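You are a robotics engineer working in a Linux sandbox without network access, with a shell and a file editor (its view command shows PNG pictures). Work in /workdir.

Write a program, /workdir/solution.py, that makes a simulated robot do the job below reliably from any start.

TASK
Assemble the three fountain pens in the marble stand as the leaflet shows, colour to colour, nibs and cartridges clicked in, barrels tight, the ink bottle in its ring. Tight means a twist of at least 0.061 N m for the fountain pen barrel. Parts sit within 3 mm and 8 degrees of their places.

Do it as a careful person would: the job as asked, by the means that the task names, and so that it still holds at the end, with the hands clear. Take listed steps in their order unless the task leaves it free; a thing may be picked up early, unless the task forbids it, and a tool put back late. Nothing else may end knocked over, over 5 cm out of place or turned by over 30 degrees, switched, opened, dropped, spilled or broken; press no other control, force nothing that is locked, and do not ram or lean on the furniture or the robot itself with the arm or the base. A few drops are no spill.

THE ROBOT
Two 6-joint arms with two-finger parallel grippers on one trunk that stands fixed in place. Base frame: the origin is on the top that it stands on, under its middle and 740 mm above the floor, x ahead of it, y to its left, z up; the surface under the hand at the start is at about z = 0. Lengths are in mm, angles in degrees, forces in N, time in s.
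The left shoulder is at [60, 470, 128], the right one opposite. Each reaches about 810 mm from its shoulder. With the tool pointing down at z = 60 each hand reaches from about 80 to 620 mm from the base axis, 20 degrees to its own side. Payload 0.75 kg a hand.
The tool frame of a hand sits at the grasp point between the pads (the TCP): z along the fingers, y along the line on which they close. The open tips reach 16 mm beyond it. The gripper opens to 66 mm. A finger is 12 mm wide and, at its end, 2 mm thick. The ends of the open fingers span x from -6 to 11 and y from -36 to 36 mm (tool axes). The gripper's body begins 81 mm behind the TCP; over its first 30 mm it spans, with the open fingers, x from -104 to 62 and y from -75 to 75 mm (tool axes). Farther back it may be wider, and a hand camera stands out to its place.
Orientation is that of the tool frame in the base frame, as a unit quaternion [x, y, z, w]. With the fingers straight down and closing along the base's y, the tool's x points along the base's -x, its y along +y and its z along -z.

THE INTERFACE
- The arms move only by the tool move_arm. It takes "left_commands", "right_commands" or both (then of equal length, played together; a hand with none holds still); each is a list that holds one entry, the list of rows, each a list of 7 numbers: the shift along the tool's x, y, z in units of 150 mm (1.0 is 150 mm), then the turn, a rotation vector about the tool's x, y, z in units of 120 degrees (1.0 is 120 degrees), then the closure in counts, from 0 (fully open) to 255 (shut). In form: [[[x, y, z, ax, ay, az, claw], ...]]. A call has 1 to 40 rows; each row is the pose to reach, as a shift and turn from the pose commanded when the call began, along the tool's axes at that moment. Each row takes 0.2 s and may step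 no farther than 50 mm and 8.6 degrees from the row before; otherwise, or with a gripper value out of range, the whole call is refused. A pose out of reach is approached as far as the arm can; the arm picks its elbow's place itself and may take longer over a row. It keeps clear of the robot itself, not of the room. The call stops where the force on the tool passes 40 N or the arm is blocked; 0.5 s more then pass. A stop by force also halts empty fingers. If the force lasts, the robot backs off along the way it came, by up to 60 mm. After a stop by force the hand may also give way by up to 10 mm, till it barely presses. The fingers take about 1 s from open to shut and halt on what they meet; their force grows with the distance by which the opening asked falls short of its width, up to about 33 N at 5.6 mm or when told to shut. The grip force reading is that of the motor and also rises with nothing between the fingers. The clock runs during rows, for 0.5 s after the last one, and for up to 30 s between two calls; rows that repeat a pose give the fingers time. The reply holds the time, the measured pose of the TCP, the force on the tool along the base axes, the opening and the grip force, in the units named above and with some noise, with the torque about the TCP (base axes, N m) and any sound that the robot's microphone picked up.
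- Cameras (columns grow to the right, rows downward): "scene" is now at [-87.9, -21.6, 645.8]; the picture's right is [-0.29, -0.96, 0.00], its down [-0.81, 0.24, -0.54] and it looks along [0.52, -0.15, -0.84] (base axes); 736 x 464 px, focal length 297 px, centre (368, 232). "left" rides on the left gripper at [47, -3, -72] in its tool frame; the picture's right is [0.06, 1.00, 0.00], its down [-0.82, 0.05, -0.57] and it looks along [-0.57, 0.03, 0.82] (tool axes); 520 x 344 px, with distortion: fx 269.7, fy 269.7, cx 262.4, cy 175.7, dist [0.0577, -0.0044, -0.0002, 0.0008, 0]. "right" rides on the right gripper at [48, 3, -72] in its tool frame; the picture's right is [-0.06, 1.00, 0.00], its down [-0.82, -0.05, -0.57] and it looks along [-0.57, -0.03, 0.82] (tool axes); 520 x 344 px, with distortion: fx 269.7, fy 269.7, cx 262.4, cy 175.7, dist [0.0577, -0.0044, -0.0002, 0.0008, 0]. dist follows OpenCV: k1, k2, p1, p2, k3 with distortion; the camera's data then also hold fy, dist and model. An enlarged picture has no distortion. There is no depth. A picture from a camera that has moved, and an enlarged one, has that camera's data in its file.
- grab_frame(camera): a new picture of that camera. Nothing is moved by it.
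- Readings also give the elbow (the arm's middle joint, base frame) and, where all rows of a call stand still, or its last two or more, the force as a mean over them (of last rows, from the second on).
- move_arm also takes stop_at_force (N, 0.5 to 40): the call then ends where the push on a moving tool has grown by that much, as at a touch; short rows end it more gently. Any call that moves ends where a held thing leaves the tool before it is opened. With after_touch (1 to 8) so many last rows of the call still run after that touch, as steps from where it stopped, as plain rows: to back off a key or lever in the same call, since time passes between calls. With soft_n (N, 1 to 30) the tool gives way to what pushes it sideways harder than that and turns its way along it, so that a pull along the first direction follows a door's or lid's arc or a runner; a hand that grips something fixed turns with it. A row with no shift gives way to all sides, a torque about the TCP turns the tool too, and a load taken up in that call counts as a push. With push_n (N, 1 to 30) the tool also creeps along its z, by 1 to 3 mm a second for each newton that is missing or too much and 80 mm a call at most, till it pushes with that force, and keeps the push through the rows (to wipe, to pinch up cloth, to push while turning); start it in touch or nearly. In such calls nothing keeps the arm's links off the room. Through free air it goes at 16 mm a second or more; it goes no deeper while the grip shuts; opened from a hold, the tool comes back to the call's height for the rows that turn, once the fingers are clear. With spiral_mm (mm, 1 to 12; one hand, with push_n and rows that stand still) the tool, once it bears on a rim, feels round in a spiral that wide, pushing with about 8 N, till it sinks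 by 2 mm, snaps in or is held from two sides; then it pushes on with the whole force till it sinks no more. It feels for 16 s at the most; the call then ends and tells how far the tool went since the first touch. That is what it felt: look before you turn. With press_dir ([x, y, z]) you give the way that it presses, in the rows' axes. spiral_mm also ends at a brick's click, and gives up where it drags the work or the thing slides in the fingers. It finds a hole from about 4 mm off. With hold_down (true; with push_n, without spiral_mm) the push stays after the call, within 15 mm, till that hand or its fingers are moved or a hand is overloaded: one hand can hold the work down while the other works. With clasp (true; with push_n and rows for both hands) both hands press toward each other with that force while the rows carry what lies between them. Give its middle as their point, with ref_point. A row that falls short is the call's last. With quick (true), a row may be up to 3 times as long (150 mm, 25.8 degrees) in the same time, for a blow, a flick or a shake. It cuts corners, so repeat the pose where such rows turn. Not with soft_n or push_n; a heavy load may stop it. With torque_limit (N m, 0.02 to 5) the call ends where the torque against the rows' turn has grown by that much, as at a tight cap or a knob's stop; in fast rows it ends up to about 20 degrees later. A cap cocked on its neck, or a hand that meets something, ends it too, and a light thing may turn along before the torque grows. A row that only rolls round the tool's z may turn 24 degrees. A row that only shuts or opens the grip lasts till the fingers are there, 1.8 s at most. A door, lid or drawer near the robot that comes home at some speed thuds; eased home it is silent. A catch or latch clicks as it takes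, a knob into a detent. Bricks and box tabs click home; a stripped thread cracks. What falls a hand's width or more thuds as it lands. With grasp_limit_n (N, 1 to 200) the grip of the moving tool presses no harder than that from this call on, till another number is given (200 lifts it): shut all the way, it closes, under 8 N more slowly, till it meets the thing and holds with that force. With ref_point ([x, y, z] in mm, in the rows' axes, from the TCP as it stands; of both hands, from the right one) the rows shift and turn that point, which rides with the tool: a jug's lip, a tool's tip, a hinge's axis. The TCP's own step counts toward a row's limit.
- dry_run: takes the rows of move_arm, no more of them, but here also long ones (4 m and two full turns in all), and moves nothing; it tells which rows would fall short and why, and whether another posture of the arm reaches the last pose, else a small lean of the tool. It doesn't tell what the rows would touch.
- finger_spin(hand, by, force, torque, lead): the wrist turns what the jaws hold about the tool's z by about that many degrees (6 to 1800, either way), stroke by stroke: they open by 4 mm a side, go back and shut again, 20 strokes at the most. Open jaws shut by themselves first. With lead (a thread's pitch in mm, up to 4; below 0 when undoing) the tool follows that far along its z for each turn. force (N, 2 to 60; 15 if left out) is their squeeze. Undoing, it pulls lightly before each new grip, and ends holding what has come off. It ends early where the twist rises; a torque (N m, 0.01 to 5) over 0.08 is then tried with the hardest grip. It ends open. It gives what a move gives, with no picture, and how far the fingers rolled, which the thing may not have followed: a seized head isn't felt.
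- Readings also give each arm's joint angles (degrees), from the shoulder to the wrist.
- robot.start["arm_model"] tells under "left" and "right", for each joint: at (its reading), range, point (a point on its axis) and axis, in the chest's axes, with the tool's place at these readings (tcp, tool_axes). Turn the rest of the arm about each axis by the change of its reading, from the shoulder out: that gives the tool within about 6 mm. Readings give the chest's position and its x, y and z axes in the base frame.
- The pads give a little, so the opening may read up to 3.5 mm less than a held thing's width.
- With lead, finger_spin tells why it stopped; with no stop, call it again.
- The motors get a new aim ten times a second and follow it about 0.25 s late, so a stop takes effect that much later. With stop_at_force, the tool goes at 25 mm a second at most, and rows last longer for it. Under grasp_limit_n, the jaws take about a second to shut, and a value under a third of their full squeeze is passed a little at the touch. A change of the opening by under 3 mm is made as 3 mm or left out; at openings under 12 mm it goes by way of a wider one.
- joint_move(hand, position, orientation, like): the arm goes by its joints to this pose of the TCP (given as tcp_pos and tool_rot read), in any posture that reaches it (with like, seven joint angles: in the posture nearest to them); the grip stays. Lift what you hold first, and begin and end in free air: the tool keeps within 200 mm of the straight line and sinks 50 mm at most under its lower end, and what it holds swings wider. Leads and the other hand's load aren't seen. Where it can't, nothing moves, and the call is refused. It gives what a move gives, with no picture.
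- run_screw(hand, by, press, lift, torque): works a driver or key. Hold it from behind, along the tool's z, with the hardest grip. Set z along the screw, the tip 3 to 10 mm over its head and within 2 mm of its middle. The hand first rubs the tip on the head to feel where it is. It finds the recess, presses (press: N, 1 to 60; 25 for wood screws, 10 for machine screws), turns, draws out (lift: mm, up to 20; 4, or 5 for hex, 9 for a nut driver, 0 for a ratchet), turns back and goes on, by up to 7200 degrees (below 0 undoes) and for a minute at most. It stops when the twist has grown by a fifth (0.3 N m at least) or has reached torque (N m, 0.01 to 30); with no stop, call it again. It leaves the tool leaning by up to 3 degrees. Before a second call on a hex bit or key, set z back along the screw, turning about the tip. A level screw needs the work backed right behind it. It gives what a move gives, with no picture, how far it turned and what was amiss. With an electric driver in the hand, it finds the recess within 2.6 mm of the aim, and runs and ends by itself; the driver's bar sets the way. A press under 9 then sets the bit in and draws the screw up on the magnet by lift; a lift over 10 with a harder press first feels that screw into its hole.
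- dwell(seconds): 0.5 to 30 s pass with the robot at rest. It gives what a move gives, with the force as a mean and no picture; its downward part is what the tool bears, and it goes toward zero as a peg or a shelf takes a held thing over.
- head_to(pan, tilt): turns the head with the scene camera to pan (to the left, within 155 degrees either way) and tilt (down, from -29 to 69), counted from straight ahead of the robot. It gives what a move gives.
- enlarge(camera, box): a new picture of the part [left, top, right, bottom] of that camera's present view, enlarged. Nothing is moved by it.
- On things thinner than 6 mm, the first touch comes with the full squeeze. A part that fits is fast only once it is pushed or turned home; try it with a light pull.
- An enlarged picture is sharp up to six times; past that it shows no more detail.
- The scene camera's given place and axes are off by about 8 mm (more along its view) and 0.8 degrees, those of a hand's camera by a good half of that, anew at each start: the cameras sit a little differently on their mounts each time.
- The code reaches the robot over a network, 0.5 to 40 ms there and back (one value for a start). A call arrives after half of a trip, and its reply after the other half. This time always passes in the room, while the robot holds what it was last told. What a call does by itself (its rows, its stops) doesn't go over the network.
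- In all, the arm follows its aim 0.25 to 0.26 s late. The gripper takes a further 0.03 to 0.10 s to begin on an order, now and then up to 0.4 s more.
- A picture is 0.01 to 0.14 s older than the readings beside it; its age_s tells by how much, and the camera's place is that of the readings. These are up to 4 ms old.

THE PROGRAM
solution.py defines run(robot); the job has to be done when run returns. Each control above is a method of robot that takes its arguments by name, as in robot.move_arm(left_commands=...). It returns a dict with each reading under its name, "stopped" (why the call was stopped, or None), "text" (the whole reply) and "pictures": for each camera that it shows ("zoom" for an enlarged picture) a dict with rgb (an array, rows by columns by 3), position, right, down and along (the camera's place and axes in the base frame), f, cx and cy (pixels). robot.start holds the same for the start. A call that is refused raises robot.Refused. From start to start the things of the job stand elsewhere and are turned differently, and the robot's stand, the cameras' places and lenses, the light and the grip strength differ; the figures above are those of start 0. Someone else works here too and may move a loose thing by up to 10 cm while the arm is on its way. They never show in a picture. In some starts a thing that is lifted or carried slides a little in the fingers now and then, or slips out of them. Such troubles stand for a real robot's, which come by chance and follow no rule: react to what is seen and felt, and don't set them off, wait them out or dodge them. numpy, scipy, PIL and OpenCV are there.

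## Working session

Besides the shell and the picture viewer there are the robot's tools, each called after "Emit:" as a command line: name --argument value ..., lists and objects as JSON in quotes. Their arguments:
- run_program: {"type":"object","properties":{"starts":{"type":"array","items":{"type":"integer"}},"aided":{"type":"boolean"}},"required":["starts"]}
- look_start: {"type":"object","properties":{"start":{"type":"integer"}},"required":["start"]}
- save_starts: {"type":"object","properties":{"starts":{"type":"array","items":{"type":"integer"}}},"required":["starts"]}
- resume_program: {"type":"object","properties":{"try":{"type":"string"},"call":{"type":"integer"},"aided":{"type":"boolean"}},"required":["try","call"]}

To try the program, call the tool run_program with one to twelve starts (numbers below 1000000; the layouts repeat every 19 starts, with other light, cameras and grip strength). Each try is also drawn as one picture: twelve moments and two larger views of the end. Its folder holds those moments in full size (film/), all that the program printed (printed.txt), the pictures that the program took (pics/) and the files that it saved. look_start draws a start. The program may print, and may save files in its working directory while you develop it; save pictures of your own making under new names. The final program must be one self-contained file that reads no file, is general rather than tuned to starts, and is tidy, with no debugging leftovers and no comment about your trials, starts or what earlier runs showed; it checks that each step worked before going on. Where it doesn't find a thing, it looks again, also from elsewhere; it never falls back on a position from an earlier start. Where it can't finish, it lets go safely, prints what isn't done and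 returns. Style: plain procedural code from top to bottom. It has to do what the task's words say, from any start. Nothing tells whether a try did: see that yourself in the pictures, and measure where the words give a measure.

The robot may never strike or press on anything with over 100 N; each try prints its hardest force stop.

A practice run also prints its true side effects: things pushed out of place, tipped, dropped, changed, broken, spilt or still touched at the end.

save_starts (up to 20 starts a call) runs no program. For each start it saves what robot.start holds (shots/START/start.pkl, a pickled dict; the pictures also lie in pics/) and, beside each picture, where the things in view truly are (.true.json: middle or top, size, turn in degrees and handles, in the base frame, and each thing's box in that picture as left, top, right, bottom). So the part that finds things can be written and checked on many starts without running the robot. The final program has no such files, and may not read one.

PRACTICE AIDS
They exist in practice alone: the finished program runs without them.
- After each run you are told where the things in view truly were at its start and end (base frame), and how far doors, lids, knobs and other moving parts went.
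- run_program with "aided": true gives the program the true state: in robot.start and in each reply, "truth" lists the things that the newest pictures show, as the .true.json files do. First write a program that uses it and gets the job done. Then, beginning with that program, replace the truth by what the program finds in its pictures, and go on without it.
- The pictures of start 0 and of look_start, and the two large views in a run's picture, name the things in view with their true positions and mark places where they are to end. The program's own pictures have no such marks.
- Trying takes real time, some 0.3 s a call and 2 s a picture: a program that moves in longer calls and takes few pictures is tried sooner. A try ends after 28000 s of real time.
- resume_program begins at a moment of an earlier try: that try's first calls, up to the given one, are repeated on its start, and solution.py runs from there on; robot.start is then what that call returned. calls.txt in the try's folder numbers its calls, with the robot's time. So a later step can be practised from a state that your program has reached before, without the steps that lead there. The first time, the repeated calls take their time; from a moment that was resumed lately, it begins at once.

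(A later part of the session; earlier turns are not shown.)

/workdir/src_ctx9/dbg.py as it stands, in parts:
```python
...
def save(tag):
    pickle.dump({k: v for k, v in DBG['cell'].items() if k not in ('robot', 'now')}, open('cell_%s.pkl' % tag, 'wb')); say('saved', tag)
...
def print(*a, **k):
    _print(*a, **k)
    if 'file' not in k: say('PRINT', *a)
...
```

```bash
cd /workdir; a=runs/046_start63; b=runs/046_start65; python3 mont.py tmp/m.png 3 0.9 $a/fit_047.jpg $a/fit_048.jpg $a/search_376.jpg $b/fit_034.jpg $b/fit_036.jpg $b/search_256.jpg; python3 -c "
from PIL import Image; print(Image.open('tmp/m.png').size)"; sed -n 1,30p src/b_shapes.py
```

```text
(1375, 825)
# ---------------------------------------------------------------- shapes
# A shape has triangles, which hide what lies behind them, and short pieces of edge:
# point, direction, the two faces' normals, their materials, mark, length.
# An edge with a mark shows even where it is not part of the silhouette.

RED, BLUE, YELLOW, BRASS, MARBLE, BLACK, WHITE, PLAIN = range(8)
COLOURS = {RED: 'red', BLUE: 'blue', YELLOW: 'yellow'}


def lathe(profile, sides=72, creases=(), ribs=False):
    """A turned or six-sided solid. Profile rows: radius, height, material up to the next row."""
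    def ring(radius, height, count):
        angle = (np.arange(count + 1) + 0.5) * 2 * np.pi / count
        radius = radius / np.cos(np.pi / count) if count == 6 else radius
        return np.c_[radius * np.cos(angle), radius * np.sin(angle), np.full(count + 1, height)]

    def add(a, b, normal1, normal2, material1, material2, mark):
        length = norm(b[0] - a[0])
        pieces = max(1, round(length))
        rest = np.tile([material1, material2, mark, length / pieces], (sides, 1))
        for along in (np.arange(pieces) + 0.5) / pieces:
            edges.append(np.c_[a + (b - a) * along, (b - a) / length, normal1, normal2, rest])

    edges, triangles, before = [], [], None
    angle = (np.arange(sides) + 1.0) * 2 * np.pi / sides
    for i, ((r0, z0, material), (r1, z1, _)) in enumerate(zip(profile, profile[1:])):
        normal = unit(np.c_[(z1 - z0) * np.cos(angle), (z1 - z0) * np.sin(angle), np.full(sides, r0 - r1)])
        low, high = ring(r0, z0, sides), ring(r1, z1, sides)
        if before and r0 > 0:
            add(low[:-1], low[1:], before[0], normal, before[1], material, before[1] != material or i in creases)Traceback (most recent call last):
  File "/workdir/mont.py", line 15, in <module>
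    mont(sys.argv[4:],sys.argv[1],int(sys.argv[2]),float(sys.argv[3]))
    ~~~~^^^^^^^^^^^^^^^^^^^^^^^^^^^^^^^^^^^^^^^^^^^^^^^^^^^^^^^^^^^^^^
  File "/workdir/mont.py", line 4, in mont
    ims=[Image.open(f).convert('RGB') for f in files]
         ~~~~~~~~~~^^^
    fp = builtins.open(filename, "rb")
FileNotFoundError: [Errno 2] No such file or directory: 'runs/046_start63/fit_048.jpg'
```

View /workdir/tmp/m.png

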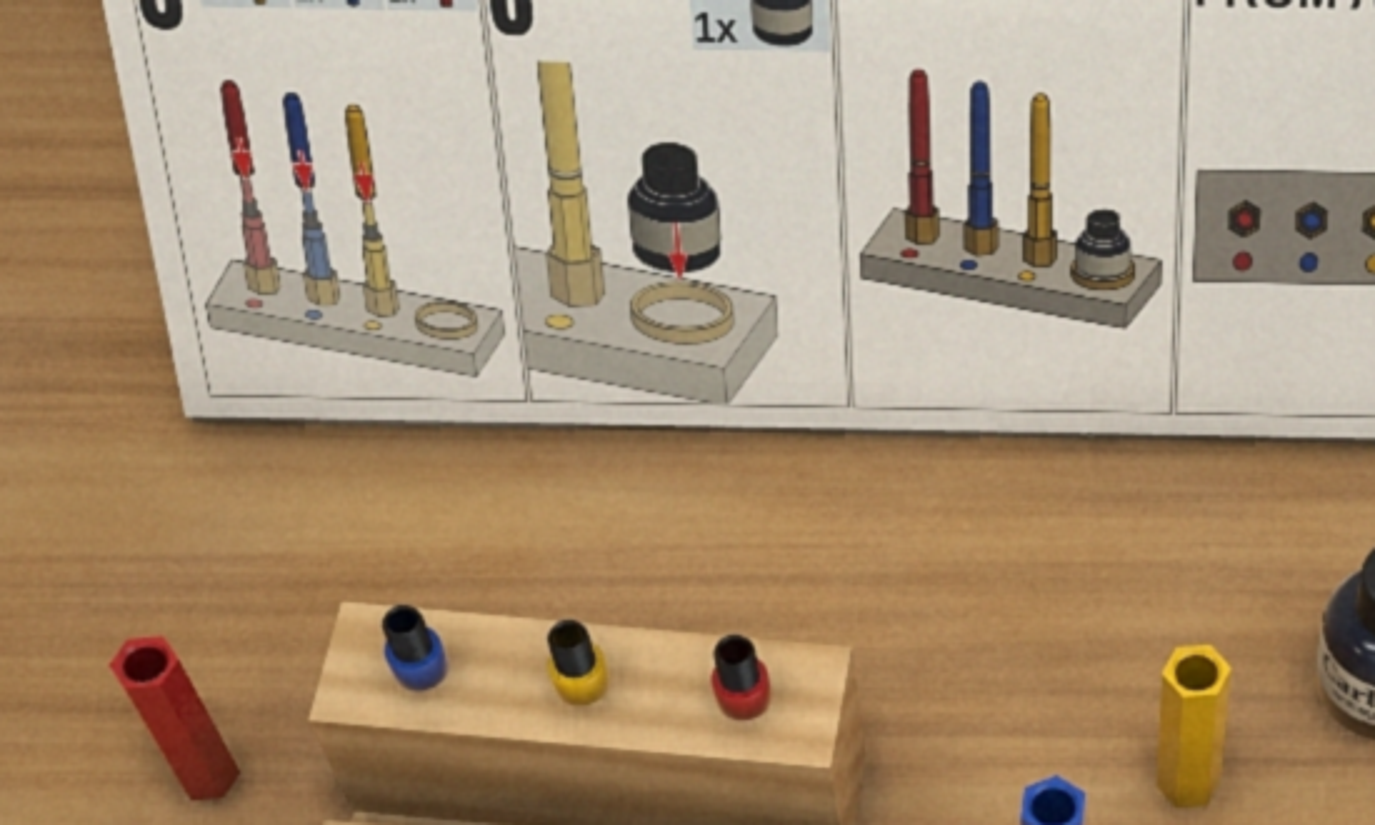

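```bash
cd /workdir; python3 - <<'E'
from PIL import Image
a='runs/046_start63/';b='runs/046_start65/'
ims=[Image.open(f).convert('RGB').resize((520,344)) for f in (a+'search_376.jpg',a+'search_410.jpg',b+'fit_034.jpg',b+'search_256.jpg')]
o=Image.new('RGB',(1040,688))
for k,i in enumerate(ims): o.paste(i,(520*(k%2),344*(k//2)))
o.save('tmp/m.png')
E
grep -n "PARTS = " -B8 -A8 src/b_shapes.py
```

```text
71-
72-SLAB_TOP = 24.05
73-SOCKETS = {RED: (-80.2, 5.87), BLUE: (-28.2, 5.87), YELLOW: (23.8, 5.87)}
74-RING = (81.9, 0.0)
75-
76-# hold: where the fingers take a part, and width: how thick it is there. home and seat: the height of its lower end at
77-# first and at last, and how deep it then sits in something. entry: how far above its seat it meets what takes it,
78-# and down: how near to its seat a light push brings it once it is past the rim.
79:PARTS = {'cap': {'length': 58, 'middle': 29, 'radius': 9.5, 'hold': 43, 'width': 16.4, 'home': (0, 0), 'seat': (24, 24), 'entry': 24, 'down': 3.5},
80-         'nib': {'length': 64, 'middle': 46, 'radius': 7.7, 'hold': 52, 'width': 15, 'home': (12, 42), 'seat': (40, 42), 'entry': 42, 'down': 7},
81-         'cartridge': {'length': 38, 'middle': 19, 'radius': 3.6, 'hold': 31, 'width': 7.2, 'home': (18, 14), 'seat': (92, 12), 'entry': 12, 'down': 5.3},
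82-         'barrel': {'length': 77, 'middle': 39, 'radius': 7.7, 'hold': 54, 'width': 15.3, 'home': (18, 14), 'seat': (92, 0), 'entry': 38, 'down': 7},
83-         'bottle': {'length': 53, 'middle': 30, 'radius': 22, 'hold': 46, 'width': 26.4, 'home': (0, 0), 'seat': (24, 8), 'entry': 8, 'down': 3.5}}
84-CLICKING = ('nib', 'cartridge')
85-
86-
87-def stand_shape():
```

View /workdir/tmp/m.png

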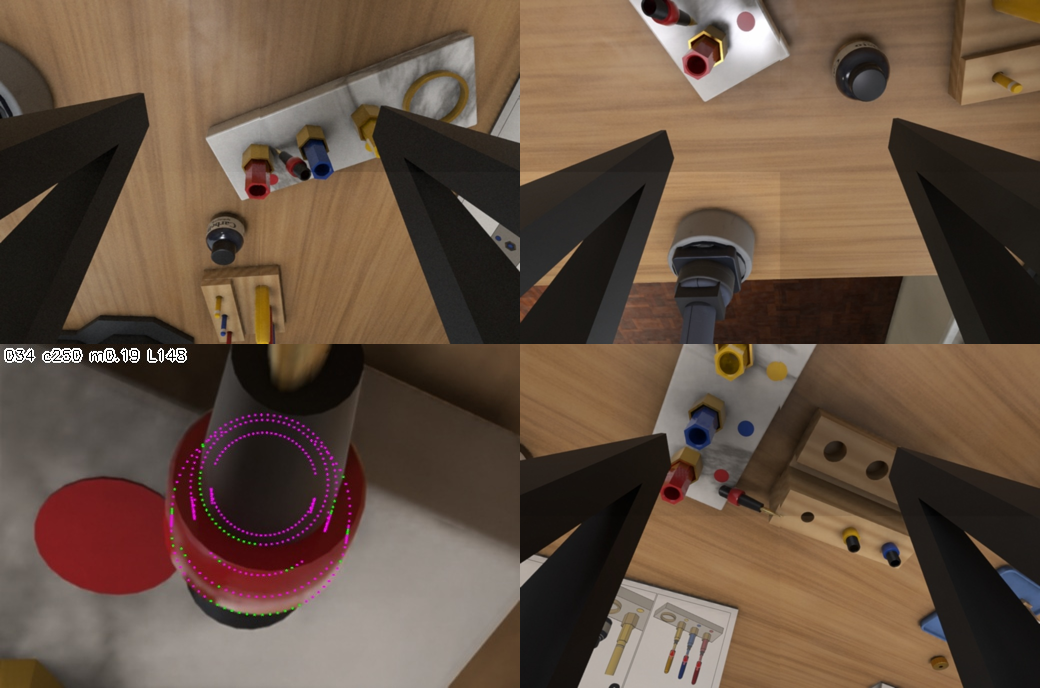

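```bash
cd /workdir
echo "{'stop': True, 'seed': 6, 'creep': 0.2, 'drop': {'barrel': .7, 'bottle': .6}}" > conf.txt; ./build.sh dbg.py
```

```text
(no output)
```

Emit:
run_program --starts '[62,64,67,68,69,70,71,72,73,74]' --aided true

```text
start 62: the program ran to its end; ended at 1686 s after 923 calls; force stops 0; side effects: none; picture: runs/047_start62/film.png
truly, at the start (base frame, mm): marble pen stand middle [302.0, -43.0, 24.0], turned 148.0 degrees; fountain pen cap middle [107.0, -26.0, 29.0], turned -50.0 degrees; fountain pen cap middle [131.0, 69.0, 29.0], turned 30.0 degrees; fountain pen cap middle [387.0, 142.0, 29.0], turned -58.0 degrees; ink bottle middle [318.0, -198.0, 27.0], turned 5.0 degrees; nib section middle [283.0, 127.0, 44.0], turned 96.0 degrees; ink cartridge middle [141.0, -322.0, 37.0], turned 98.0 degrees; fountain pen barrel middle [191.0, -269.0, 57.0], turned 98.0 degrees; nib section middle [273.0, 216.0, 44.0], turned 96.0 degrees; fountain pen barrel middle [198.0, -314.0, 57.0], turned 98.0 degrees; nib section middle [278.0, 171.0, 44.0], turned 96.0 degrees; fountain pen barrel middle [184.0, -225.0, 57.0], turned 98.0 degrees; letter block middle [313.0, 515.0, 21.0], turned -90.0 degrees; thumb nut middle [405.0, 540.0, 7.0], turned 90.0 degrees; blue type tray middle [280.0, 490.0, 6.0], turned -90.0 degrees; letter block middle [247.0, 465.0, 21.0], turned -90.0 degrees
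truly, at the end (base frame, mm): marble pen stand middle [302.0, -43.0, 24.0], turned 148.0 degrees; fountain pen cap middle [367.0, -90.0, 53.0], turned 85.0 degrees; fountain pen cap middle [323.0, -63.0, 53.0], turned 145.0 degrees; fountain pen cap middle [279.0, -36.0, 53.0], turned -96.0 degrees; ink bottle middle [233.0, 0.0, 51.0], turned -83.0 degrees; fountain pen barrel middle [367.0, -90.0, 131.0], turned -12.0 degrees; fountain pen barrel middle [323.0, -63.0, 131.0], turned 126.0 degrees; fountain pen barrel middle [279.0, -36.0, 131.0], turned -111.0 degrees; letter block middle [247.0, 465.0, 21.0], turned -90.0 degrees; letter block middle [247.0, 515.0, 21.0], turned -90.0 degrees; letter block middle [313.0, 515.0, 21.0], turned -90.0 degrees; blue type tray middle [280.0, 490.0, 6.0], turned -90.0 degrees; thumb nut middle [405.0, 540.0, 7.0], turned 90.0 degrees; cartridge holder middle [164.0, -274.0, 16.0], turned -82.0 degrees; header stamp block middle [265.0, 720.0, 32.0], turned -90.0 degrees; clamp frame middle [370.0, 720.0, 18.0], turned -90.0 degrees
red barrel: dropped on purpose
blue barrel: dropped on purpose
yellow barrel: dropped on purpose
bottle: the fingers did not close on it
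The three pens and the bottle are in the stand.

start 64: the program ran to its end; ended at 3922 s after 1360 calls; force stops 0; side effects: none; picture: runs/047_start64/film.png
truly, at the start (base frame, mm): marble pen stand middle [250.0, 0.0, 24.0], turned -100.0 degrees; fountain pen cap middle [361.0, 302.0, 29.0], turned -108.0 degrees; fountain pen cap middle [338.0, 5.0, 29.0], turned -27.0 degrees; fountain pen cap middle [349.0, 174.0, 29.0], turned -178.0 degrees; ink bottle middle [364.0, -107.0, 27.0], turned -169.0 degrees; nib section middle [254.0, 198.0, 44.0], turned 74.0 degrees; ink cartridge middle [241.0, -276.0, 37.0], turned 84.0 degrees; fountain pen barrel middle [302.0, -238.0, 57.0], turned 84.0 degrees; nib section middle [278.0, 284.0, 44.0], turned 74.0 degrees; ink cartridge middle [245.0, -231.0, 37.0], turned 84.0 degrees; fountain pen barrel middle [297.0, -282.0, 57.0], turned 84.0 degrees; nib section middle [266.0, 241.0, 44.0], turned 74.0 degrees; ink cartridge middle [250.0, -187.0, 37.0], turned 84.0 degrees; fountain pen barrel middle [307.0, -193.0, 57.0], turned 84.0 degrees; fountain pen leaflet middle [586.0, 26.0, 133.0], turned -89.0 degrees; nib holder middle [237.0, 249.0, 27.0], turned -106.0 degrees
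truly, at the end (base frame, mm): marble pen stand middle [250.0, 0.0, 24.0], turned -100.0 degrees; fountain pen cap middle [269.0, 78.0, 53.0], turned 140.0 degrees; fountain pen cap middle [260.0, 26.0, 53.0], turned -100.0 degrees; fountain pen cap middle [252.0, -25.0, 53.0], turned 80.0 degrees; ink bottle middle [364.0, -107.0, 27.0], turned -169.0 degrees; nib section middle [269.0, 78.0, 72.0], turned 20.0 degrees; ink cartridge middle [270.0, 78.0, 111.0], turned -164.0 degrees; fountain pen barrel middle [283.0, -278.0, 26.0], turned -23.0 degrees; nib section middle [260.0, 26.0, 72.0], turned 19.0 degrees; ink cartridge middle [260.0, 26.0, 111.0], turned 165.0 degrees; fountain pen barrel middle [297.0, -283.0, 57.0], turned 84.0 degrees; nib section middle [252.0, -25.0, 72.0], turned 20.0 degrees; ink cartridge middle [252.0, -25.0, 111.0], turned 30.0 degrees; fountain pen barrel middle [307.0, -193.0, 57.0], turned 84.0 degrees; cartridge holder middle [275.0, -235.0, 16.0], turned -96.0 degrees; letter block middle [247.0, 515.0, 21.0], turned -90.0 degrees
red barrel: dropped on purpose
red barrel: the red barrel is nowhere to be seen
red barrel: the red barrel is nowhere to be seen
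red barrel: the right arm has no clear way
red barrel: the red barrel is nowhere to be seen
red barrel: the red barrel is nowhere to be seen
red barrel: the red barrel is nowhere to be seen
red barrel: the red barrel is nowhere to be seen
red barrel: the red barrel is not where it was
red barrel: the fingers cannot get at it
  try: _run(Spy(robot))
         ~~~~^^^^^^^^^^^^
  File "solution.py", line 1658, in run
    elif not persist(cell, name_of(part), assemble, part):
             ~~~~~~~^^^^^^^^^^^^^^^^^^^^^^^^^^^^^^^^^^^^^
  File "solution.py", line 1745, in persist
    if not r and CONF.get('stop'): raise SystemError('gave up')
                                   ^^^^^^^^^^^^^^^^^^^^^^^^^^^^
SystemError: gave up

start 67: the program ran to its end; ended at 1587 s after 881 calls; force stops 0; side effects: none; picture: runs/047_start67/film.png
truly, at the start (base frame, mm): marble pen stand middle [310.0, -4.0, 24.0], turned -2.0 degrees; fountain pen cap middle [347.0, 164.0, 29.0], turned 56.0 degrees; fountain pen cap middle [176.0, -79.0, 29.0], turned -22.0 degrees; fountain pen cap middle [251.0, -132.0, 29.0], turned 53.0 degrees; ink bottle middle [311.0, -398.0, 27.0], turned 84.0 degrees; nib section middle [227.0, 165.0, 44.0], turned 76.0 degrees; ink cartridge middle [332.0, -214.0, 37.0], turned 76.0 degrees; fountain pen barrel middle [398.0, -184.0, 57.0], turned 76.0 degrees; nib section middle [249.0, 252.0, 44.0], turned 76.0 degrees; ink cartridge middle [343.0, -170.0, 37.0], turned 76.0 degrees; fountain pen barrel middle [387.0, -228.0, 57.0], turned 76.0 degrees; nib section middle [238.0, 209.0, 44.0], turned 76.0 degrees; ink cartridge middle [353.0, -127.0, 37.0], turned 76.0 degrees; fountain pen barrel middle [409.0, -140.0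, 57.0], turned 76.0 degrees; nib holder middle [209.0, 216.0, 27.0], turned -104.0 degrees; cartridge holder middle [372.0, -178.0, 16.0], turned -104.0 degrees
truly, at the end (base frame, mm): marble pen stand middle [310.0, -4.0, 24.0], turned -2.0 degrees; fountain pen cap middle [230.0, 5.0, 53.0], turned 113.0 degrees; fountain pen cap middle [282.0, 3.0, 53.0], turned 0.0 degrees; fountain pen cap middle [334.0, 1.0, 53.0], turned -2.0 degrees; ink bottle middle [311.0, -398.0, 27.0], turned 84.0 degrees; fountain pen barrel middle [230.0, 5.0, 131.0], turned -35.0 degrees; ink cartridge middle [282.0, 3.0, 112.0], turned 77.0 degrees; fountain pen barrel middle [282.0, 3.0, 131.0], turned 17.0 degrees; ink cartridge middle [334.0, 1.0, 111.0], turned 75.0 degrees; fountain pen barrel middle [373.0, -81.0, 8.0], turned 81.0 degrees; cartridge holder middle [372.0, -178.0, 16.0], turned -104.0 degrees; fountain pen leaflet middle [583.0, -43.0, 133.0], turned -81.0 degrees; letter block middle [247.0, 465.0, 21.0], turned -90.0 degrees; letter block middle [247.0, 515.0, 21.0], turned -90.0 degrees; letter block middle [313.0, 515.0, 21.0], turned -90.0 degrees; blue type tray middle [280.0, 490.0, 6.0], turned -90.0 degrees
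blue barrel: dropped on purpose
yellow barrel: dropped on purpose
yellow barrel: the fingers cannot get at it
yellow barrel: the fingers cannot get at it
yellow barrel: the fingers cannot get at it
yellow barrel: the fingers cannot get at it
yellow barrel: the fingers cannot get at it
yellow barrel: the fingers cannot get at it
yellow barrel: the fingers cannot get at it
yellow barrel: the fingers cannot get at it
yellow barrel: the fingers cannot get at it
  try: _run(Spy(robot))
         ~~~~^^^^^^^^^^^^
  File "solution.py", line 1658, in run
    elif not persist(cell, name_of(part), assemble, part):
             ~~~~~~~^^^^^^^^^^^^^^^^^^^^^^^^^^^^^^^^^^^^^
  File "solution.py", line 1745, in persist
    if not r and CONF.get('stop'): raise SystemError('gave up')
                                   ^^^^^^^^^^^^^^^^^^^^^^^^^^^^
SystemError: gave up

start 68: the program ran to its end; ended at 1603 s after 896 calls; force stops 0; side effects: none; picture: runs/047_start68/film.png
truly, at the start (base frame, mm): marble pen stand middle [256.0, -27.0, 24.0], turned 174.0 degrees; fountain pen cap middle [220.0, -150.0, 29.0], turned -180.0 degrees; fountain pen cap middle [65.0, 97.0, 29.0], turned -160.0 degrees; fountain pen cap middle [368.0, -133.0, 29.0], turned -156.0 degrees; ink bottle middle [366.0, 149.0, 27.0], turned 146.0 degrees; nib section middle [245.0, 92.0, 44.0], turned 70.0 degrees; ink cartridge middle [206.0, -399.0, 37.0], turned 80.0 degrees; fountain pen barrel middle [270.0, -365.0, 57.0], turned 80.0 degrees; nib section middle [275.0, 177.0, 44.0], turned 70.0 degrees; ink cartridge middle [214.0, -355.0, 37.0], turned 80.0 degrees; fountain pen barrel middle [262.0, -409.0, 57.0], turned 80.0 degrees; nib section middle [260.0,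 135.0, 44.0], turned 70.0 degrees; ink cartridge middle [222.0, -311.0, 37.0], turned 80.0 degrees; fountain pen barrel middle [278.0, -321.0, 57.0], turned 80.0 degrees; thumb nut middle [405.0, 490.0, 7.0], turned 90.0 degrees; letter block middle [313.0, 465.0, 21.0], turned -90.0 degrees
truly, at the end (base frame, mm): marble pen stand middle [256.0, -27.0, 24.0], turned 174.0 degrees; fountain pen cap middle [232.0, -30.0, 53.0], turned -6.0 degrees; ink bottle middle [174.0, -20.0, 51.0], turned 61.0 degrees; fountain pen barrel middle [335.0, -41.0, 131.0], turned -134.0 degrees; fountain pen barrel middle [283.0, -35.0, 131.0], turned 35.0 degrees; fountain pen barrel middle [232.0, -30.0, 131.0], turned -85.0 degrees; letter block middle [247.0, 465.0, 21.0], turned -90.0 degrees; letter block middle [247.0, 415.0, 21.0], turned -90.0 degrees; letter block middle [313.0, 465.0, 21.0], turned -90.0 degrees; blue type tray middle [280.0, 440.0, 6.0], turned -90.0 degrees; cartridge holder middle [243.0, -360.0, 16.0], turned -100.0 degrees; thumb nut middle [405.0, 490.0, 7.0], turned 90.0 degrees; header stamp block middle [265.0, 670.0, 32.0], turned -90.0 degrees; clamp frame middle [370.0, 670.0, 18.0], turned -90.0 degrees; frame rest middle [370.0, 670.0, 7.0], turned -90.0 degrees; nib holder middle [232.0, 144.0, 27.0], turned -110.0 degrees
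blue barrel: dropped on purpose
yellow barrel: dropped on purpose
bottle: dropped on purpose
The three pens and the bottle are in the stand.

start 69: the program ran to its end; ended at 1016 s after 606 calls; force stops 2, the hardest at 44 N; side effects: none; picture: runs/047_start69/film.png
truly, at the start (base frame, mm): marble pen stand middle [286.0, -131.0, 24.0], turned 0.0 degrees; fountain pen cap middle [417.0, 45.0, 29.0], turned -170.0 degrees; fountain pen cap middle [362.0, 246.0, 29.0], turned -23.0 degrees; fountain pen cap middle [302.0, -25.0, 29.0], turned -165.0 degrees; ink bottle middle [334.0, 78.0, 27.0], turned -155.0 degrees; nib section middle [231.0, 67.0, 44.0], turned 88.0 degrees; ink cartridge middle [124.0, -306.0, 37.0], turned 60.0 degrees; fountain pen barrel middle [196.0, -295.0, 57.0], turned 60.0 degrees; nib section middle [235.0, 156.0, 44.0], turned 88.0 degrees; ink cartridge middle [146.0, -267.0, 37.0], turned 60.0 degrees; fountain pen barrel middle [173.0, -334.0, 57.0], turned 60.0 degrees; nib section middle [233.0, 112.0, 44.0], turned 88.0 degrees; ink cartridge middle [169.0, -228.0, 37.0], turned 60.0 degrees; fountain pen barrel middle [218.0, -256.0, 57.0], turned 60.0 degrees; letter block middle [313.0, 515.0, 21.0], turned -90.0 degrees; thumb nut middle [405.0, 540.0, 7.0], turned 90.0 degrees
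truly, at the end (base frame, mm): marble pen stand middle [293.0, -131.0, 24.0], turned -1.0 degrees; fountain pen cap middle [29.0, -207.0, 8.0], turned 150.0 degrees; fountain pen cap middle [266.0, -125.0, 53.0], turned -121.0 degrees; fountain pen cap middle [317.0, -125.0, 53.0], turned 179.0 degrees; ink bottle middle [334.0, 78.0, 27.0], turned -155.0 degrees; nib section middle [39.0, -191.0, 8.0], turned -31.0 degrees; fountain pen barrel middle [70.0, -137.0, 8.0], turned -31.0 degrees; nib section middle [266.0, -125.0, 72.0], turned -16.0 degrees; ink cartridge middle [266.0, -125.0, 111.0], turned -59.0 degrees; fountain pen barrel middle [146.0, -362.0, 57.0], turned 61.0 degrees; nib section middle [317.0, -125.0, 72.0], turned 89.0 degrees; ink cartridge middle [317.0, -125.0, 111.0], turned 61.0 degrees; cartridge holder middle [145.0, -309.0, 16.0], turned -119.0 degrees; nib holder middle [203.0, 113.0, 27.0], turned -92.0 degrees; letter block middle [247.0, 465.0, 21.0], turned -90.0 degrees; letter block middle [247.0, 515.0, 21.0], turned -90.0 degrees
red barrel: dropped on purpose
red barrel: the red cap is not where it was
red barrel: the red cap is not where it was
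red barrel: the right arm stopped: stopped in row 29 (right hand): the force on the tool passed its limit at 40 N (the readings are from after the stop); the commanded pose is now the measured one
red barrel: the right arm stopped: stopped in row 7 (right hand): the force on the tool passed its limit at 44 N (the readings are from after the stop); the commanded pose is now the measured one
red barrel: it has to be taken anew
red barrel: the red cap is not where it was
red barrel: the red cap is not where it was
red barrel: the red cap is not where it was
red barrel: it has to be taken anew
  try: _run(Spy(robot))
         ~~~~^^^^^^^^^^^^
  File "solution.py", line 1658, in run
    elif not persist(cell, name_of(part), assemble, part):
             ~~~~~~~^^^^^^^^^^^^^^^^^^^^^^^^^^^^^^^^^^^^^
  File "solution.py", line 1745, in persist
    if not r and CONF.get('stop'): raise SystemError('gave up')
                                   ^^^^^^^^^^^^^^^^^^^^^^^^^^^^
SystemError: gave up

start 70: the program ran to its end; ended at 2381 s after 1166 calls; force stops 0; side effects: none; picture: runs/047_start70/film.png
truly, at the start (base frame, mm): marble pen stand middle [28.0, -204.0, 24.0], turned -81.0 degrees; fountain pen cap middle [505.0, 180.0, 29.0], turned 24.0 degrees; fountain pen cap middle [281.0, -127.0, 29.0], turned -62.0 degrees; fountain pen cap middle [255.0, 25.0, 29.0], turned -19.0 degrees; ink bottle middle [269.0, -39.0, 27.0], turned 45.0 degrees; nib section middle [267.0, 175.0, 44.0], turned 77.0 degrees; ink cartridge middle [269.0, -318.0, 37.0], turned 103.0 degrees; fountain pen barrel middle [314.0, -261.0, 57.0], turned 103.0 degrees; nib section middle [287.0, 263.0, 44.0], turned 77.0 degrees; ink cartridge middle [258.0,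 -274.0, 37.0], turned 103.0 degrees; fountain pen barrel middle [324.0, -305.0, 57.0], turned 103.0 degrees; nib section middle [277.0, 219.0, 44.0], turned 77.0 degrees; ink cartridge middle [248.0, -230.0, 37.0], turned 103.0 degrees; fountain pen barrel middle [303.0, -217.0, 57.0], turned 103.0 degrees; letter block middle [313.0, 515.0, 21.0], turned -90.0 degrees; thumb nut middle [405.0, 540.0, 7.0], turned 90.0 degrees
truly, at the end (base frame, mm): marble pen stand middle [28.0, -204.0, 24.0], turned -81.0 degrees; fountain pen cap middle [21.0, -124.0, 53.0], turned -86.0 degrees; fountain pen cap middle [30.0, -176.0, 53.0], turned -84.0 degrees; fountain pen cap middle [38.0, -227.0, 53.0], turned 33.0 degrees; ink bottle middle [117.0, -209.0, 22.0], turned 18.0 degrees; fountain pen barrel middle [21.0, -124.0, 131.0], turned 63.0 degrees; nib section middle [30.0, -176.0, 72.0], turned -138.0 degrees; fountain pen barrel middle [29.0, -176.0, 131.0], turned -100.0 degrees; nib section middle [38.0, -227.0, 72.0], turned 157.0 degrees; fountain pen barrel middle [38.0, -227.0, 131.0], turned 62.0 degrees; cartridge holder middle [287.0, -268.0, 16.0], turned -77.0 degrees; letter block middle [247.0, 465.0, 21.0], turned -90.0 degrees; letter block middle [247.0, 515.0, 21.0], turned -90.0 degrees; letter block middle [313.0, 515.0, 21.0], turned -90.0 degrees; blue type tray middle [280.0, 490.0, 6.0], turned -90.0 degrees; thumb nut middle [405.0, 540.0, 7.0], turned 90.0 degrees
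blue nib: it stuck 64 mm above its seat
blue nib: it has to be taken anew
blue barrel: dropped on purpose
bottle: dropped on purpose
bottle: the fingers cannot get at it
bottle: the fingers cannot get at it
bottle: the fingers cannot get at it
bottle: the fingers cannot get at it
bottle: the fingers cannot get at it
bottle: the fingers cannot get at it
bottle: the fingers cannot get at it
bottle: the fingers cannot get at it
bottle: the fingers cannot get at it
  try: _run(Spy(robot))
         ~~~~^^^^^^^^^^^^
  File "solution.py", line 1658, in run
    elif not persist(cell, name_of(part), assemble, part):
             ~~~~~~~^^^^^^^^^^^^^^^^^^^^^^^^^^^^^^^^^^^^^
  File "solution.py", line 1745, in persist
    if not r and CONF.get('stop'): raise SystemError('gave up')
                                   ^^^^^^^^^^^^^^^^^^^^^^^^^^^^
SystemError: gave up

start 71: the program ran to its end; ended at 1850 s after 996 calls; force stops 0; side effects: none; picture: runs/047_start71/film.png
truly, at the start (base frame, mm): marble pen stand middle [190.0, -10.0, 24.0], turned 21.0 degrees; fountain pen cap middle [172.0, 265.0, 29.0], turned -178.0 degrees; fountain pen cap middle [306.0, 356.0, 29.0], turned 78.0 degrees; fountain pen cap middle [112.0, 165.0, 29.0], turned -62.0 degrees; ink bottle middle [365.0, -297.0, 27.0], turned 157.0 degrees; nib section middle [327.0, 159.0, 44.0], turned 77.0 degrees; ink cartridge middle [143.0, -260.0, 37.0], turned 110.0 degrees; fountain pen barrel middle [181.0, -198.0, 57.0], turned 110.0 degrees; nib section middle [348.0, 246.0, 44.0], turned 77.0 degrees; fountain pen barrel middle [196.0, -240.0, 57.0], turned 110.0 degrees; nib section middle [338.0, 203.0, 44.0], turned 77.0 degrees; fountain pen barrel middle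 [165.0, -156.0, 57.0], turned 110.0 degrees; letter block middle [313.0, 565.0, 21.0], turned -90.0 degrees; thumb nut middle [405.0, 590.0, 7.0], turned 90.0 degrees; letter block middle [247.0, 515.0, 21.0], turned -90.0 degrees; blue type tray middle [280.0, 540.0, 6.0], turned -90.0 degrees
truly, at the end (base frame, mm): marble pen stand middle [190.0, -10.0, 24.0], turned 21.0 degrees; fountain pen cap middle [113.0, -33.0, 53.0], turned 137.0 degrees; fountain pen cap middle [162.0, -14.0, 53.0], turned 82.0 degrees; fountain pen cap middle [211.0, 4.0, 53.0], turned -39.0 degrees; ink bottle middle [365.0, -297.0, 27.0], turned 157.0 degrees; fountain pen barrel middle [113.0, -33.0, 131.0], turned 170.0 degrees; fountain pen barrel middle [162.0, -14.0, 131.0], turned 111.0 degrees; nib section middle [211.0, 4.0, 72.0], turned 98.0 degrees; fountain pen barrel middle [737.0, -353.0, 8.0], turned -3.0 degrees; letter block middle [247.0, 515.0, 21.0], turned -90.0 degrees; letter block middle [247.0, 565.0, 21.0], turned -90.0 degrees; letter block middle [313.0, 565.0, 21.0], turned -90.0 degrees; blue type tray middle [280.0, 540.0, 6.0], turned -90.0 degrees; thumb nut middle [405.0, 590.0, 7.0], turned 90.0 degrees; fountain pen leaflet middle [552.0, 44.0, 133.0], turned -104.0 degrees; nib holder middle [308.0, 210.0, 27.0], turned -103.0 degrees
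red barrel: dropped on purpose
blue barrel: dropped on purpose
yellow barrel: dropped on purpose
yellow barrel: the fingers cannot get at it
yellow barrel: the fingers cannot get at it
yellow barrel: the fingers cannot get at it
yellow barrel: the fingers cannot get at it
yellow barrel: the fingers cannot get at it
yellow barrel: the fingers cannot get at it
yellow barrel: the fingers cannot get at it
yellow barrel: the fingers cannot get at it
yellow barrel: the fingers cannot get at it
  try: _run(Spy(robot))
         ~~~~^^^^^^^^^^^^
  File "solution.py", line 1658, in run
    elif not persist(cell, name_of(part), assemble, part):
             ~~~~~~~^^^^^^^^^^^^^^^^^^^^^^^^^^^^^^^^^^^^^
  File "solution.py", line 1745, in persist
    if not r and CONF.get('stop'): raise SystemError('gave up')
                                   ^^^^^^^^^^^^^^^^^^^^^^^^^^^^
SystemError: gave up

start 72: the program ran to its end; ended at 1537 s after 824 calls; force stops 0; side effects: none; picture: runs/047_start72/film.png
truly, at the start (base frame, mm): marble pen stand middle [251.0, 15.0, 24.0], turned -87.0 degrees; fountain pen cap middle [186.0, 258.0, 29.0], turned 16.0 degrees; fountain pen cap middle [362.0, 346.0, 29.0], turned -79.0 degrees; fountain pen cap middle [337.0, 119.0, 29.0], turned 76.0 degrees; ink bottle middle [379.0, 40.0, 27.0], turned 33.0 degrees; nib section middle [375.0, 190.0, 44.0], turned 91.0 degrees; ink cartridge middle [288.0, -308.0, 37.0], turned 98.0 degrees; fountain pen barrel middle [338.0, -255.0, 57.0], turned 98.0 degrees; nib section middle [373.0, 280.0, 44.0], turned 91.0 degrees; ink cartridge middle [282.0, -263.0, 37.0], turned 98.0 degrees; fountain pen barrel middle [344.0, -300.0, 57.0], turned 98.0 degrees; nib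 section middle [374.0, 235.0, 44.0], turned 91.0 degrees; ink cartridge middle [275.0, -218.0, 37.0], turned 98.0 degrees; fountain pen barrel middle [332.0, -210.0, 57.0], turned 98.0 degrees; cartridge holder middle [311.0, -259.0, 16.0], turned -82.0 degrees; fountain pen leaflet middle [580.0, 15.0, 133.0], turned -92.0 degrees
truly, at the end (base frame, mm): marble pen stand middle [251.0, 15.0, 24.0], turned -87.0 degrees; fountain pen cap middle [252.0, 95.0, 53.0], turned -85.0 degrees; fountain pen cap middle [256.0, 43.0, 53.0], turned -152.0 degrees; fountain pen cap middle [259.0, -8.0, 53.0], turned -32.0 degrees; ink bottle middle [256.0, -66.0, 51.0], turned -8.0 degrees; nib section middle [252.0, 95.0, 72.0], turned 52.0 degrees; fountain pen barrel middle [252.0, 95.0, 131.0], turned 133.0 degrees; fountain pen barrel middle [256.0, 43.0, 131.0], turned 127.0 degrees; nib section middle [259.0, -8.0, 72.0], turned 45.0 degrees; fountain pen barrel middle [259.0, -8.0, 131.0], turned -53.0 degrees; letter block middle [247.0, 515.0, 21.0], turned -90.0 degrees; letter block middle [247.0, 565.0, 21.0], turned -90.0 degrees; letter block middle [313.0, 565.0, 21.0], turned -90.0 degrees; blue type tray middle [280.0, 540.0, 6.0], turned -90.0 degrees; thumb nut middle [405.0, 590.0, 7.0], turned 90.0 degrees; cartridge holder middle [310.0, -260.0, 16.0], turned -82.0 degrees
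bottle: dropped on purpose
The three pens and the bottle are in the stand.

start 73: the program ran to its end; ended at 1885 s after 966 calls; force stops 0; side effects: none; picture: runs/047_start73/film.png
truly, at the start (base frame, mm): marble pen stand middle [181.0, 20.0, 24.0], turned -122.0 degrees; fountain pen cap middle [81.0, 253.0, 29.0], turned -112.0 degrees; fountain pen cap middle [307.0, 45.0, 29.0], turned 143.0 degrees; fountain pen cap middle [391.0, 144.0, 29.0], turned -38.0 degrees; ink bottle middle [396.0, -117.0, 27.0], turned 42.0 degrees; nib section middle [277.0, 236.0, 44.0], turned 95.0 degrees; ink cartridge middle [284.0, -314.0, 37.0], turned 124.0 degrees; fountain pen barrel middle [306.0, -245.0, 57.0], turned 124.0 degrees; nib section middle [270.0, 326.0, 44.0], turned 95.0 degrees; ink cartridge middle [258.0, -277.0, 37.0], turned 124.0 degrees; fountain pen barrel middle [331.0, -282.0, 57.0], turned 124.0 degrees; nib section middle [274.0, 281.0, 44.0], turned 95.0 degrees; ink cartridge middle [233.0, -240.0, 37.0], turned 124.0 degrees; fountain pen barrel middle [280.0, -208.0, 57.0], turned 124.0 degrees; letter block middle [313.0, 565.0, 21.0], turned -90.0 degrees; thumb nut middle [405.0, 590.0, 7.0], turned 90.0 degrees
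truly, at the end (base frame, mm): marble pen stand middle [181.0, 20.0, 24.0], turned -122.0 degrees; fountain pen cap middle [228.0, 84.0, 53.0], turned 174.0 degrees; fountain pen cap middle [201.0, 40.0, 53.0], turned 58.0 degrees; fountain pen cap middle [173.0, -4.0, 53.0], turned 173.0 degrees; ink bottle middle [138.0, -50.0, 51.0], turned 154.0 degrees; fountain pen barrel middle [228.0, 84.0, 131.0], turned -152.0 degrees; fountain pen barrel middle [201.0, 40.0, 131.0], turned 36.0 degrees; nib section middle [173.0, -4.0, 72.0], turned 43.0 degrees; fountain pen barrel middle [173.0, -4.0, 131.0], turned 57.0 degrees; letter block middle [247.0, 515.0, 21.0], turned -90.0 degrees; letter block middle [247.0, 565.0, 21.0], turned -90.0 degrees; letter block middle [313.0, 565.0, 21.0], turned -90.0 degrees; blue type tray middle [280.0, 540.0, 6.0], turned -90.0 degrees; nib holder middle [244.0, 279.0, 27.0], turned -85.0 degrees; cartridge holder middle [282.0, -261.0, 16.0], turned -56.0 degrees; thumb nut middle [405.0, 590.0, 7.0], turned 90.0 degrees
red barrel: dropped on purpose
blue barrel: dropped on purpose
bottle: dropped on purpose
bottle: it has to be taken anew
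The three pens and the bottle are in the stand.

start 74: the program ran to its end; ended at 1954 s after 934 calls; force stops 0; side effects: none; picture: runs/047_start74/film.png
truly, at the start (base frame, mm): marble pen stand middle [273.0, -28.0, 24.0], turned -86.0 degrees; fountain pen cap middle [366.0, 125.0, 29.0], turned -40.0 degrees; fountain pen cap middle [142.0, -68.0, 29.0], turned 151.0 degrees; fountain pen cap middle [85.0, -81.0, 29.0], turned 59.0 degrees; ink bottle middle [75.0, -197.0, 27.0], turned -33.0 degrees; nib section middle [259.0, 162.0, 44.0], turned 105.0 degrees; ink cartridge middle [233.0, -303.0, 37.0], turned 89.0 degrees; fountain pen barrel middle [291.0, -259.0, 57.0], turned 89.0 degrees; nib section middle [236.0, 249.0, 44.0], turned 105.0 degrees; ink cartridge middle [234.0, -258.0, 37.0], turned 89.0 degrees; fountain pen barrel middle [290.0, -304.0, 57.0], turned 89.0 degrees; nib section middle [248.0, 205.0, 44.0], turned 105.0 degrees; ink cartridge middle [235.0, -213.0, 37.0], turned 89.0 degrees; fountain pen barrel middle [292.0, -214.0, 57.0], turned 89.0 degrees; letter block middle [313.0, 515.0, 21.0], turned -90.0 degrees; thumb nut middle [405.0, 540.0, 7.0], turned 90.0 degrees
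truly, at the end (base frame, mm): marble pen stand middle [273.0, -28.0, 24.0], turned -86.0 degrees; fountain pen cap middle [276.0, 1.0, 53.0], turned 92.0 degrees; fountain pen cap middle [280.0, -51.0, 53.0], turned 34.0 degrees; ink bottle middle [75.0, -197.0, 27.0], turned -33.0 degrees; fountain pen barrel middle [273.0, 52.0, 131.0], turned 18.0 degrees; fountain pen barrel middle [277.0, 1.0, 131.0], turned 1.0 degrees; nib section middle [280.0, -51.0, 72.0], turned 169.0 degrees; ink cartridge middle [280.0, -51.0, 111.0], turned 62.0 degrees; fountain pen barrel middle [73.0, 41.0, 8.0], turned 140.0 degrees; nib holder middle [219.0, 197.0, 27.0], turned -75.0 degrees; cartridge holder middle [263.0, -259.0, 16.0], turned -92.0 degrees; fountain pen leaflet middle [553.0, 6.0, 133.0], turned -98.0 degrees; letter block middle [247.0, 465.0, 21.0], turned -90.0 degrees
red barrel: dropped on purpose
yellow barrel: dropped on purpose
yellow barrel: the fingers cannot get at it
yellow barrel: the fingers cannot get at it
yellow barrel: the fingers cannot get at it
yellow barrel: the fingers cannot get at it
yellow barrel: the fingers cannot get at it
yellow barrel: the fingers cannot get at it
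yellow barrel: the fingers cannot get at it
yellow barrel: the fingers cannot get at it
yellow barrel: the fingers cannot get at it
  try: _run(Spy(robot))
         ~~~~^^^^^^^^^^^^
  File "solution.py", line 1658, in run
    elif not persist(cell, name_of(part), assemble, part):
             ~~~~~~~^^^^^^^^^^^^^^^^^^^^^^^^^^^^^^^^^^^^^
  File "solution.py", line 1745, in persist
    if not r and CONF.get('stop'): raise SystemError('gave up')
                                   ^^^^^^^^^^^^^^^^^^^^^^^^^^^^
SystemError: gave up
```

```bash
cd /workdir
grep -n "=== blue nib" -A44 runs/047_start70/trace.txt | cut -c1-200; grep -n "=== bottle" -A16 runs/047_start62/trace.txt | cut -c1-200
```

```text
75:[218] === blue nib t=388 real 381
76-[218]   plan_grasp left around 0 tilt 30 cost 5.8
77-[226]   look #34 blue nib m0.82 L131 moved [ 8.6 -7.1  4.2] lean [ 1.6 -0.1] yaw 0.1 est-true [ -3.5 -11.8   2.8] tilt 0
78-[226]   plan_grasp left around 180 tilt 30 cost 5.3
79-[231]   look #35 blue nib m0.60 L134 moved [ 2.   1.1 -0.3] lean [2.3 0.4] yaw 0.0 est-true [ -1.9 -10.9   2.5] tilt 0
80-[237]   creep left 1.0: 0.0,1.1,0 0.1,0.2,-1 -0.6,0.4,1 0.8,-0.4,1 -0.1,-0.5,-1
81-[239]   side_view off [18.4 18.4  4. ] worth 153
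82-[242]   look #36 blue cap m0.95 L128 moved [-1.9 -1.8 -0.7] lean [-0.1 -0.3] yaw -1.0 est-true [-7.8 -8.4 -0.7] tilt 0
83-[243]   load #37 m0.79 tip moved [ 5.4 -0.1  5.5] turn [0.1 5.4 0.1] est-true [-6.6 -8.4  0.8] tilt 7
84-[246]   creep left 65.0: -1.0,-6.7,18 0.3,-6.8,-13
85-[249]   lower [-3.6 -3.6 70.2  1.  -1.5  0.4] F [-0.2  5.5  0.2] w 14.0 g 32
86-[253]   look #39 blue cap m0.72 L48 moved [-0.3  1.3  1.5] lean [ 0.  -0.2] yaw -0.3 est-true [-8.2 -7.1  0.9] tilt 1
87-[254]   load #40 m0.86 tip moved [ 3.3 -0.2  1.4] turn [0.2 3.7 0.2] est-true [-8.1 -8.4 -0.7] tilt 6
88-[258]   creep left 84.1: 0.8,-24.9,12 0.8,-29.4,19 0.6,-21.0,-11
89-[261]   lower [-17.3 -11.7  66.5   0.3  -0.6   0.4] F [ -0.1 -10.5   0. ] w 14.0 g 32
90-[265]   look #42 blue cap m0.46 L114 moved [ 0.   0.3 -1. ] lean [-0.  -0.1] yaw 0.1 est-true [-8.1 -6.9 -0.1] tilt 1
91-[266]   load #43 m0.87 tip moved [0.  0.1 0.1] turn [-0.  0. -0.] est-true [-7.6 -7.8 -1. ] tilt 2
92-[274]   creep left 69.3: -0.1,-23.3,18 0.1,-29.2,0 -0.1,-21.5,24 1.8,-18.3,-4 1.3,-16.3,5 0.5,-18.3,21 -0.5,-18.5,-13
93-[277]   lower [-15.2  -9.9  52.2  -0.2   0.3   0.2] F [ -0.1 -15.   -0.4] w 14.0 g 32
94-[281]   look #45 blue cap m0.46 L111 moved [ 0.1 -0.8  0.5] lean [ 0.2 -0. ] yaw 0.0 est-true [-8.1 -7.8  0.4] tilt 1
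95-[282]   load #46 m0.86 tip moved [0.1 0.  0. ] turn [-0.  0. -0.] est-true [-7.6 -8.2  0.2] tilt 1
96-[287]   creep left 64.0: 1.1,-17.0,6 0.8,-15.8,7 0.8,-16.2,13 0.2,-17.6,-12
97-[290]   lower [-13.7  -9.2  57.6   0.4  -0.6   0.2] F [-0.3 -8.5  1.4] w 14.0 g 32
98-[294]   look #48 blue cap m0.47 L117 moved [-0.2  0.6 -0.1] lean [0.4 0.2] yaw -0.1 est-true [-8.4 -7.3  0.3] tilt 1
99-[295]   load #49 m0.88 tip moved [ 0. -0.  0.] turn [0. 0. 0.] est-true [-7.1 -8.4 -0.8] tilt 1
100-[298]   creep left 73.5: 1.0,-20.3,19 1.2,-24.3,-10
101-[301]   lower [-20.1 -14.7  62.5  -0.4   0.6   0.3] F [ 1.1 -6.4 -0.7] w 14.0 g 32
102-[305]   look #51 blue cap m0.47 L114 moved [ 0.2 -0.4  0. ] lean [0.5 0.4] yaw 0.0 est-true [-8.2 -7.8  0.3] tilt 1
103-[306]   load #52 m0.85 tip moved [0.  0.1 0. ] turn [-0.1  0.  -0. ] est-true [-7.7 -8.8 -0.5] tilt 1
104-[309]   creep left 78.5: 0.9,-20.8,16 0.8,-26.8,-10
105-[312]   lower [-21.4 -17.4  63.6  -0.9   1.   -0.3] F [ -0.8 -11.8   0.7] w 9.7 g 33
106-[314] PRINT blue nib: it stuck 64 mm above its seat
107-[320] set_down 
108-[331]   creep left 10.2: -0.4,-0.4,-0 -1.1,0.2,0 -0.6,0.5,0 0.0,-0.5,-0 0.4,0.0,0 0.5,0.7,-1 0.4,0.3,-1 0.3,0.6,-2 0.3,2.5,-4 1.0,4.1,-7
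109-[334]   set_down [168.2  24.3   6.6]
110-[334] PRINT blue nib: it has to be taken anew
111-[341] saved again_341
112-[348]   sightings 5s 0.46 [ 307.6 -304.    72. ] up | 0.39 [142.3 -70.4  44. ] up | 0.38 [ 308.9 -306.    44. ] up |
113-[348]   truth ([167.0, -81.0, 6.0], 82, -11.0)
114-[348]   sightings 148s 1.05 [160.2 -89.5   7.7] head 90 | 0.98 [161.2 -59.3   7.7] head -90 | 0.81 [165.2 -59.9   7.7] head -105 |
115-[348]   truth ([167.0, -81.0, 6.0], 82, -11.0)
116-[354]   look #54 blue nib m0.45 L131 moved [ 3.5 -1.3  3.6] lean [ 3.  56.6] yaw -0.2 est-true [-5.  -9.4  0.7] tilt 82
117-[354]   plan_grasp right around 359 tilt -54 cost 4.2
118-[360]   look #55 blue nib m0.69 L168 moved [-3.1  3.9 -0.9] lean [ 2.2 56.6] yaw 0.1 est-true [-7.6 -5.6 -0.3] tilt 82
119-[360]   plan_grasp right around 0 tilt -54 cost 3.8
256:[863] === bottle t=1555 real 1166
257-[863]   plan_grasp right around 90 tilt -30 cost 2.1
258-[867]   look #92 bottle m0.95 L271 moved [ 0.2  0.3 -1.7] lean [-0.6 -0.1] yaw -0.2 est-true [ 3.3  7.  -2.2] tilt 0
259-[867]   plan_grasp right around 105 tilt -30 cost 2.1
260-[871]   look #93 bottle m0.96 L281 moved [0.1 0.2 0.4] lean [-0.6 -0.2] yaw -0.1 est-true [ 3.4  7.3 -1.7] tilt 0
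261-[877]   creep left -0.7: -1.0,1.0,-1 -0.9,-0.1,-0 0.4,0.6,-1 0.5,-0.7,1 0.1,0.5,1
262-[878] PRINT bottle: the fingers did not close on it
263-[885]   plan_grasp right around 330 tilt -30 cost 2.6
264-[890]   look #94 bottle m0.90 L162 moved [-2.4 29.7 -0.1] lean [ 0.2 -0.1] yaw -0.1 est-true [ 2.6  5.9 -1.8] tilt 0
265-[890]   plan_grasp right around 285 tilt 30 cost 3.5
266-[892]   travel tried 100 to [ 326.1 -188.9   88.2]
267-[894]   look #95 bottle m0.78 L216 moved [-0.7  2.2 -0.2] lean [-0.1  0.7] yaw 0.0 est-true [ 2.1  7.7 -2. ] tilt 0
268-[900]   creep left 0.1: 0.4,0.6,1 -0.9,0.8,-0 -1.9,0.5,-0 -1.2,-0.8,-1 0.3,-0.8,-1
269-[902]   side_view off [26.  0.  4.] worth 258
270-[905]   travel tried 81 to [253.1   4.6 102.8]
271-[906]   look #96 stand m0.93 L584 moved [1.  1.4 0.3] lean [ 0.  -0.6] yaw 0.1 est-true [3.2 6.7 0.3] tilt 0
272-[907]   load #97 m0.88 tip moved [-0.9 -0.4 -0.5] turn [ 0.4 -0.5  0. ] est-true [1.7 6.1 0.3] tilt 0
```

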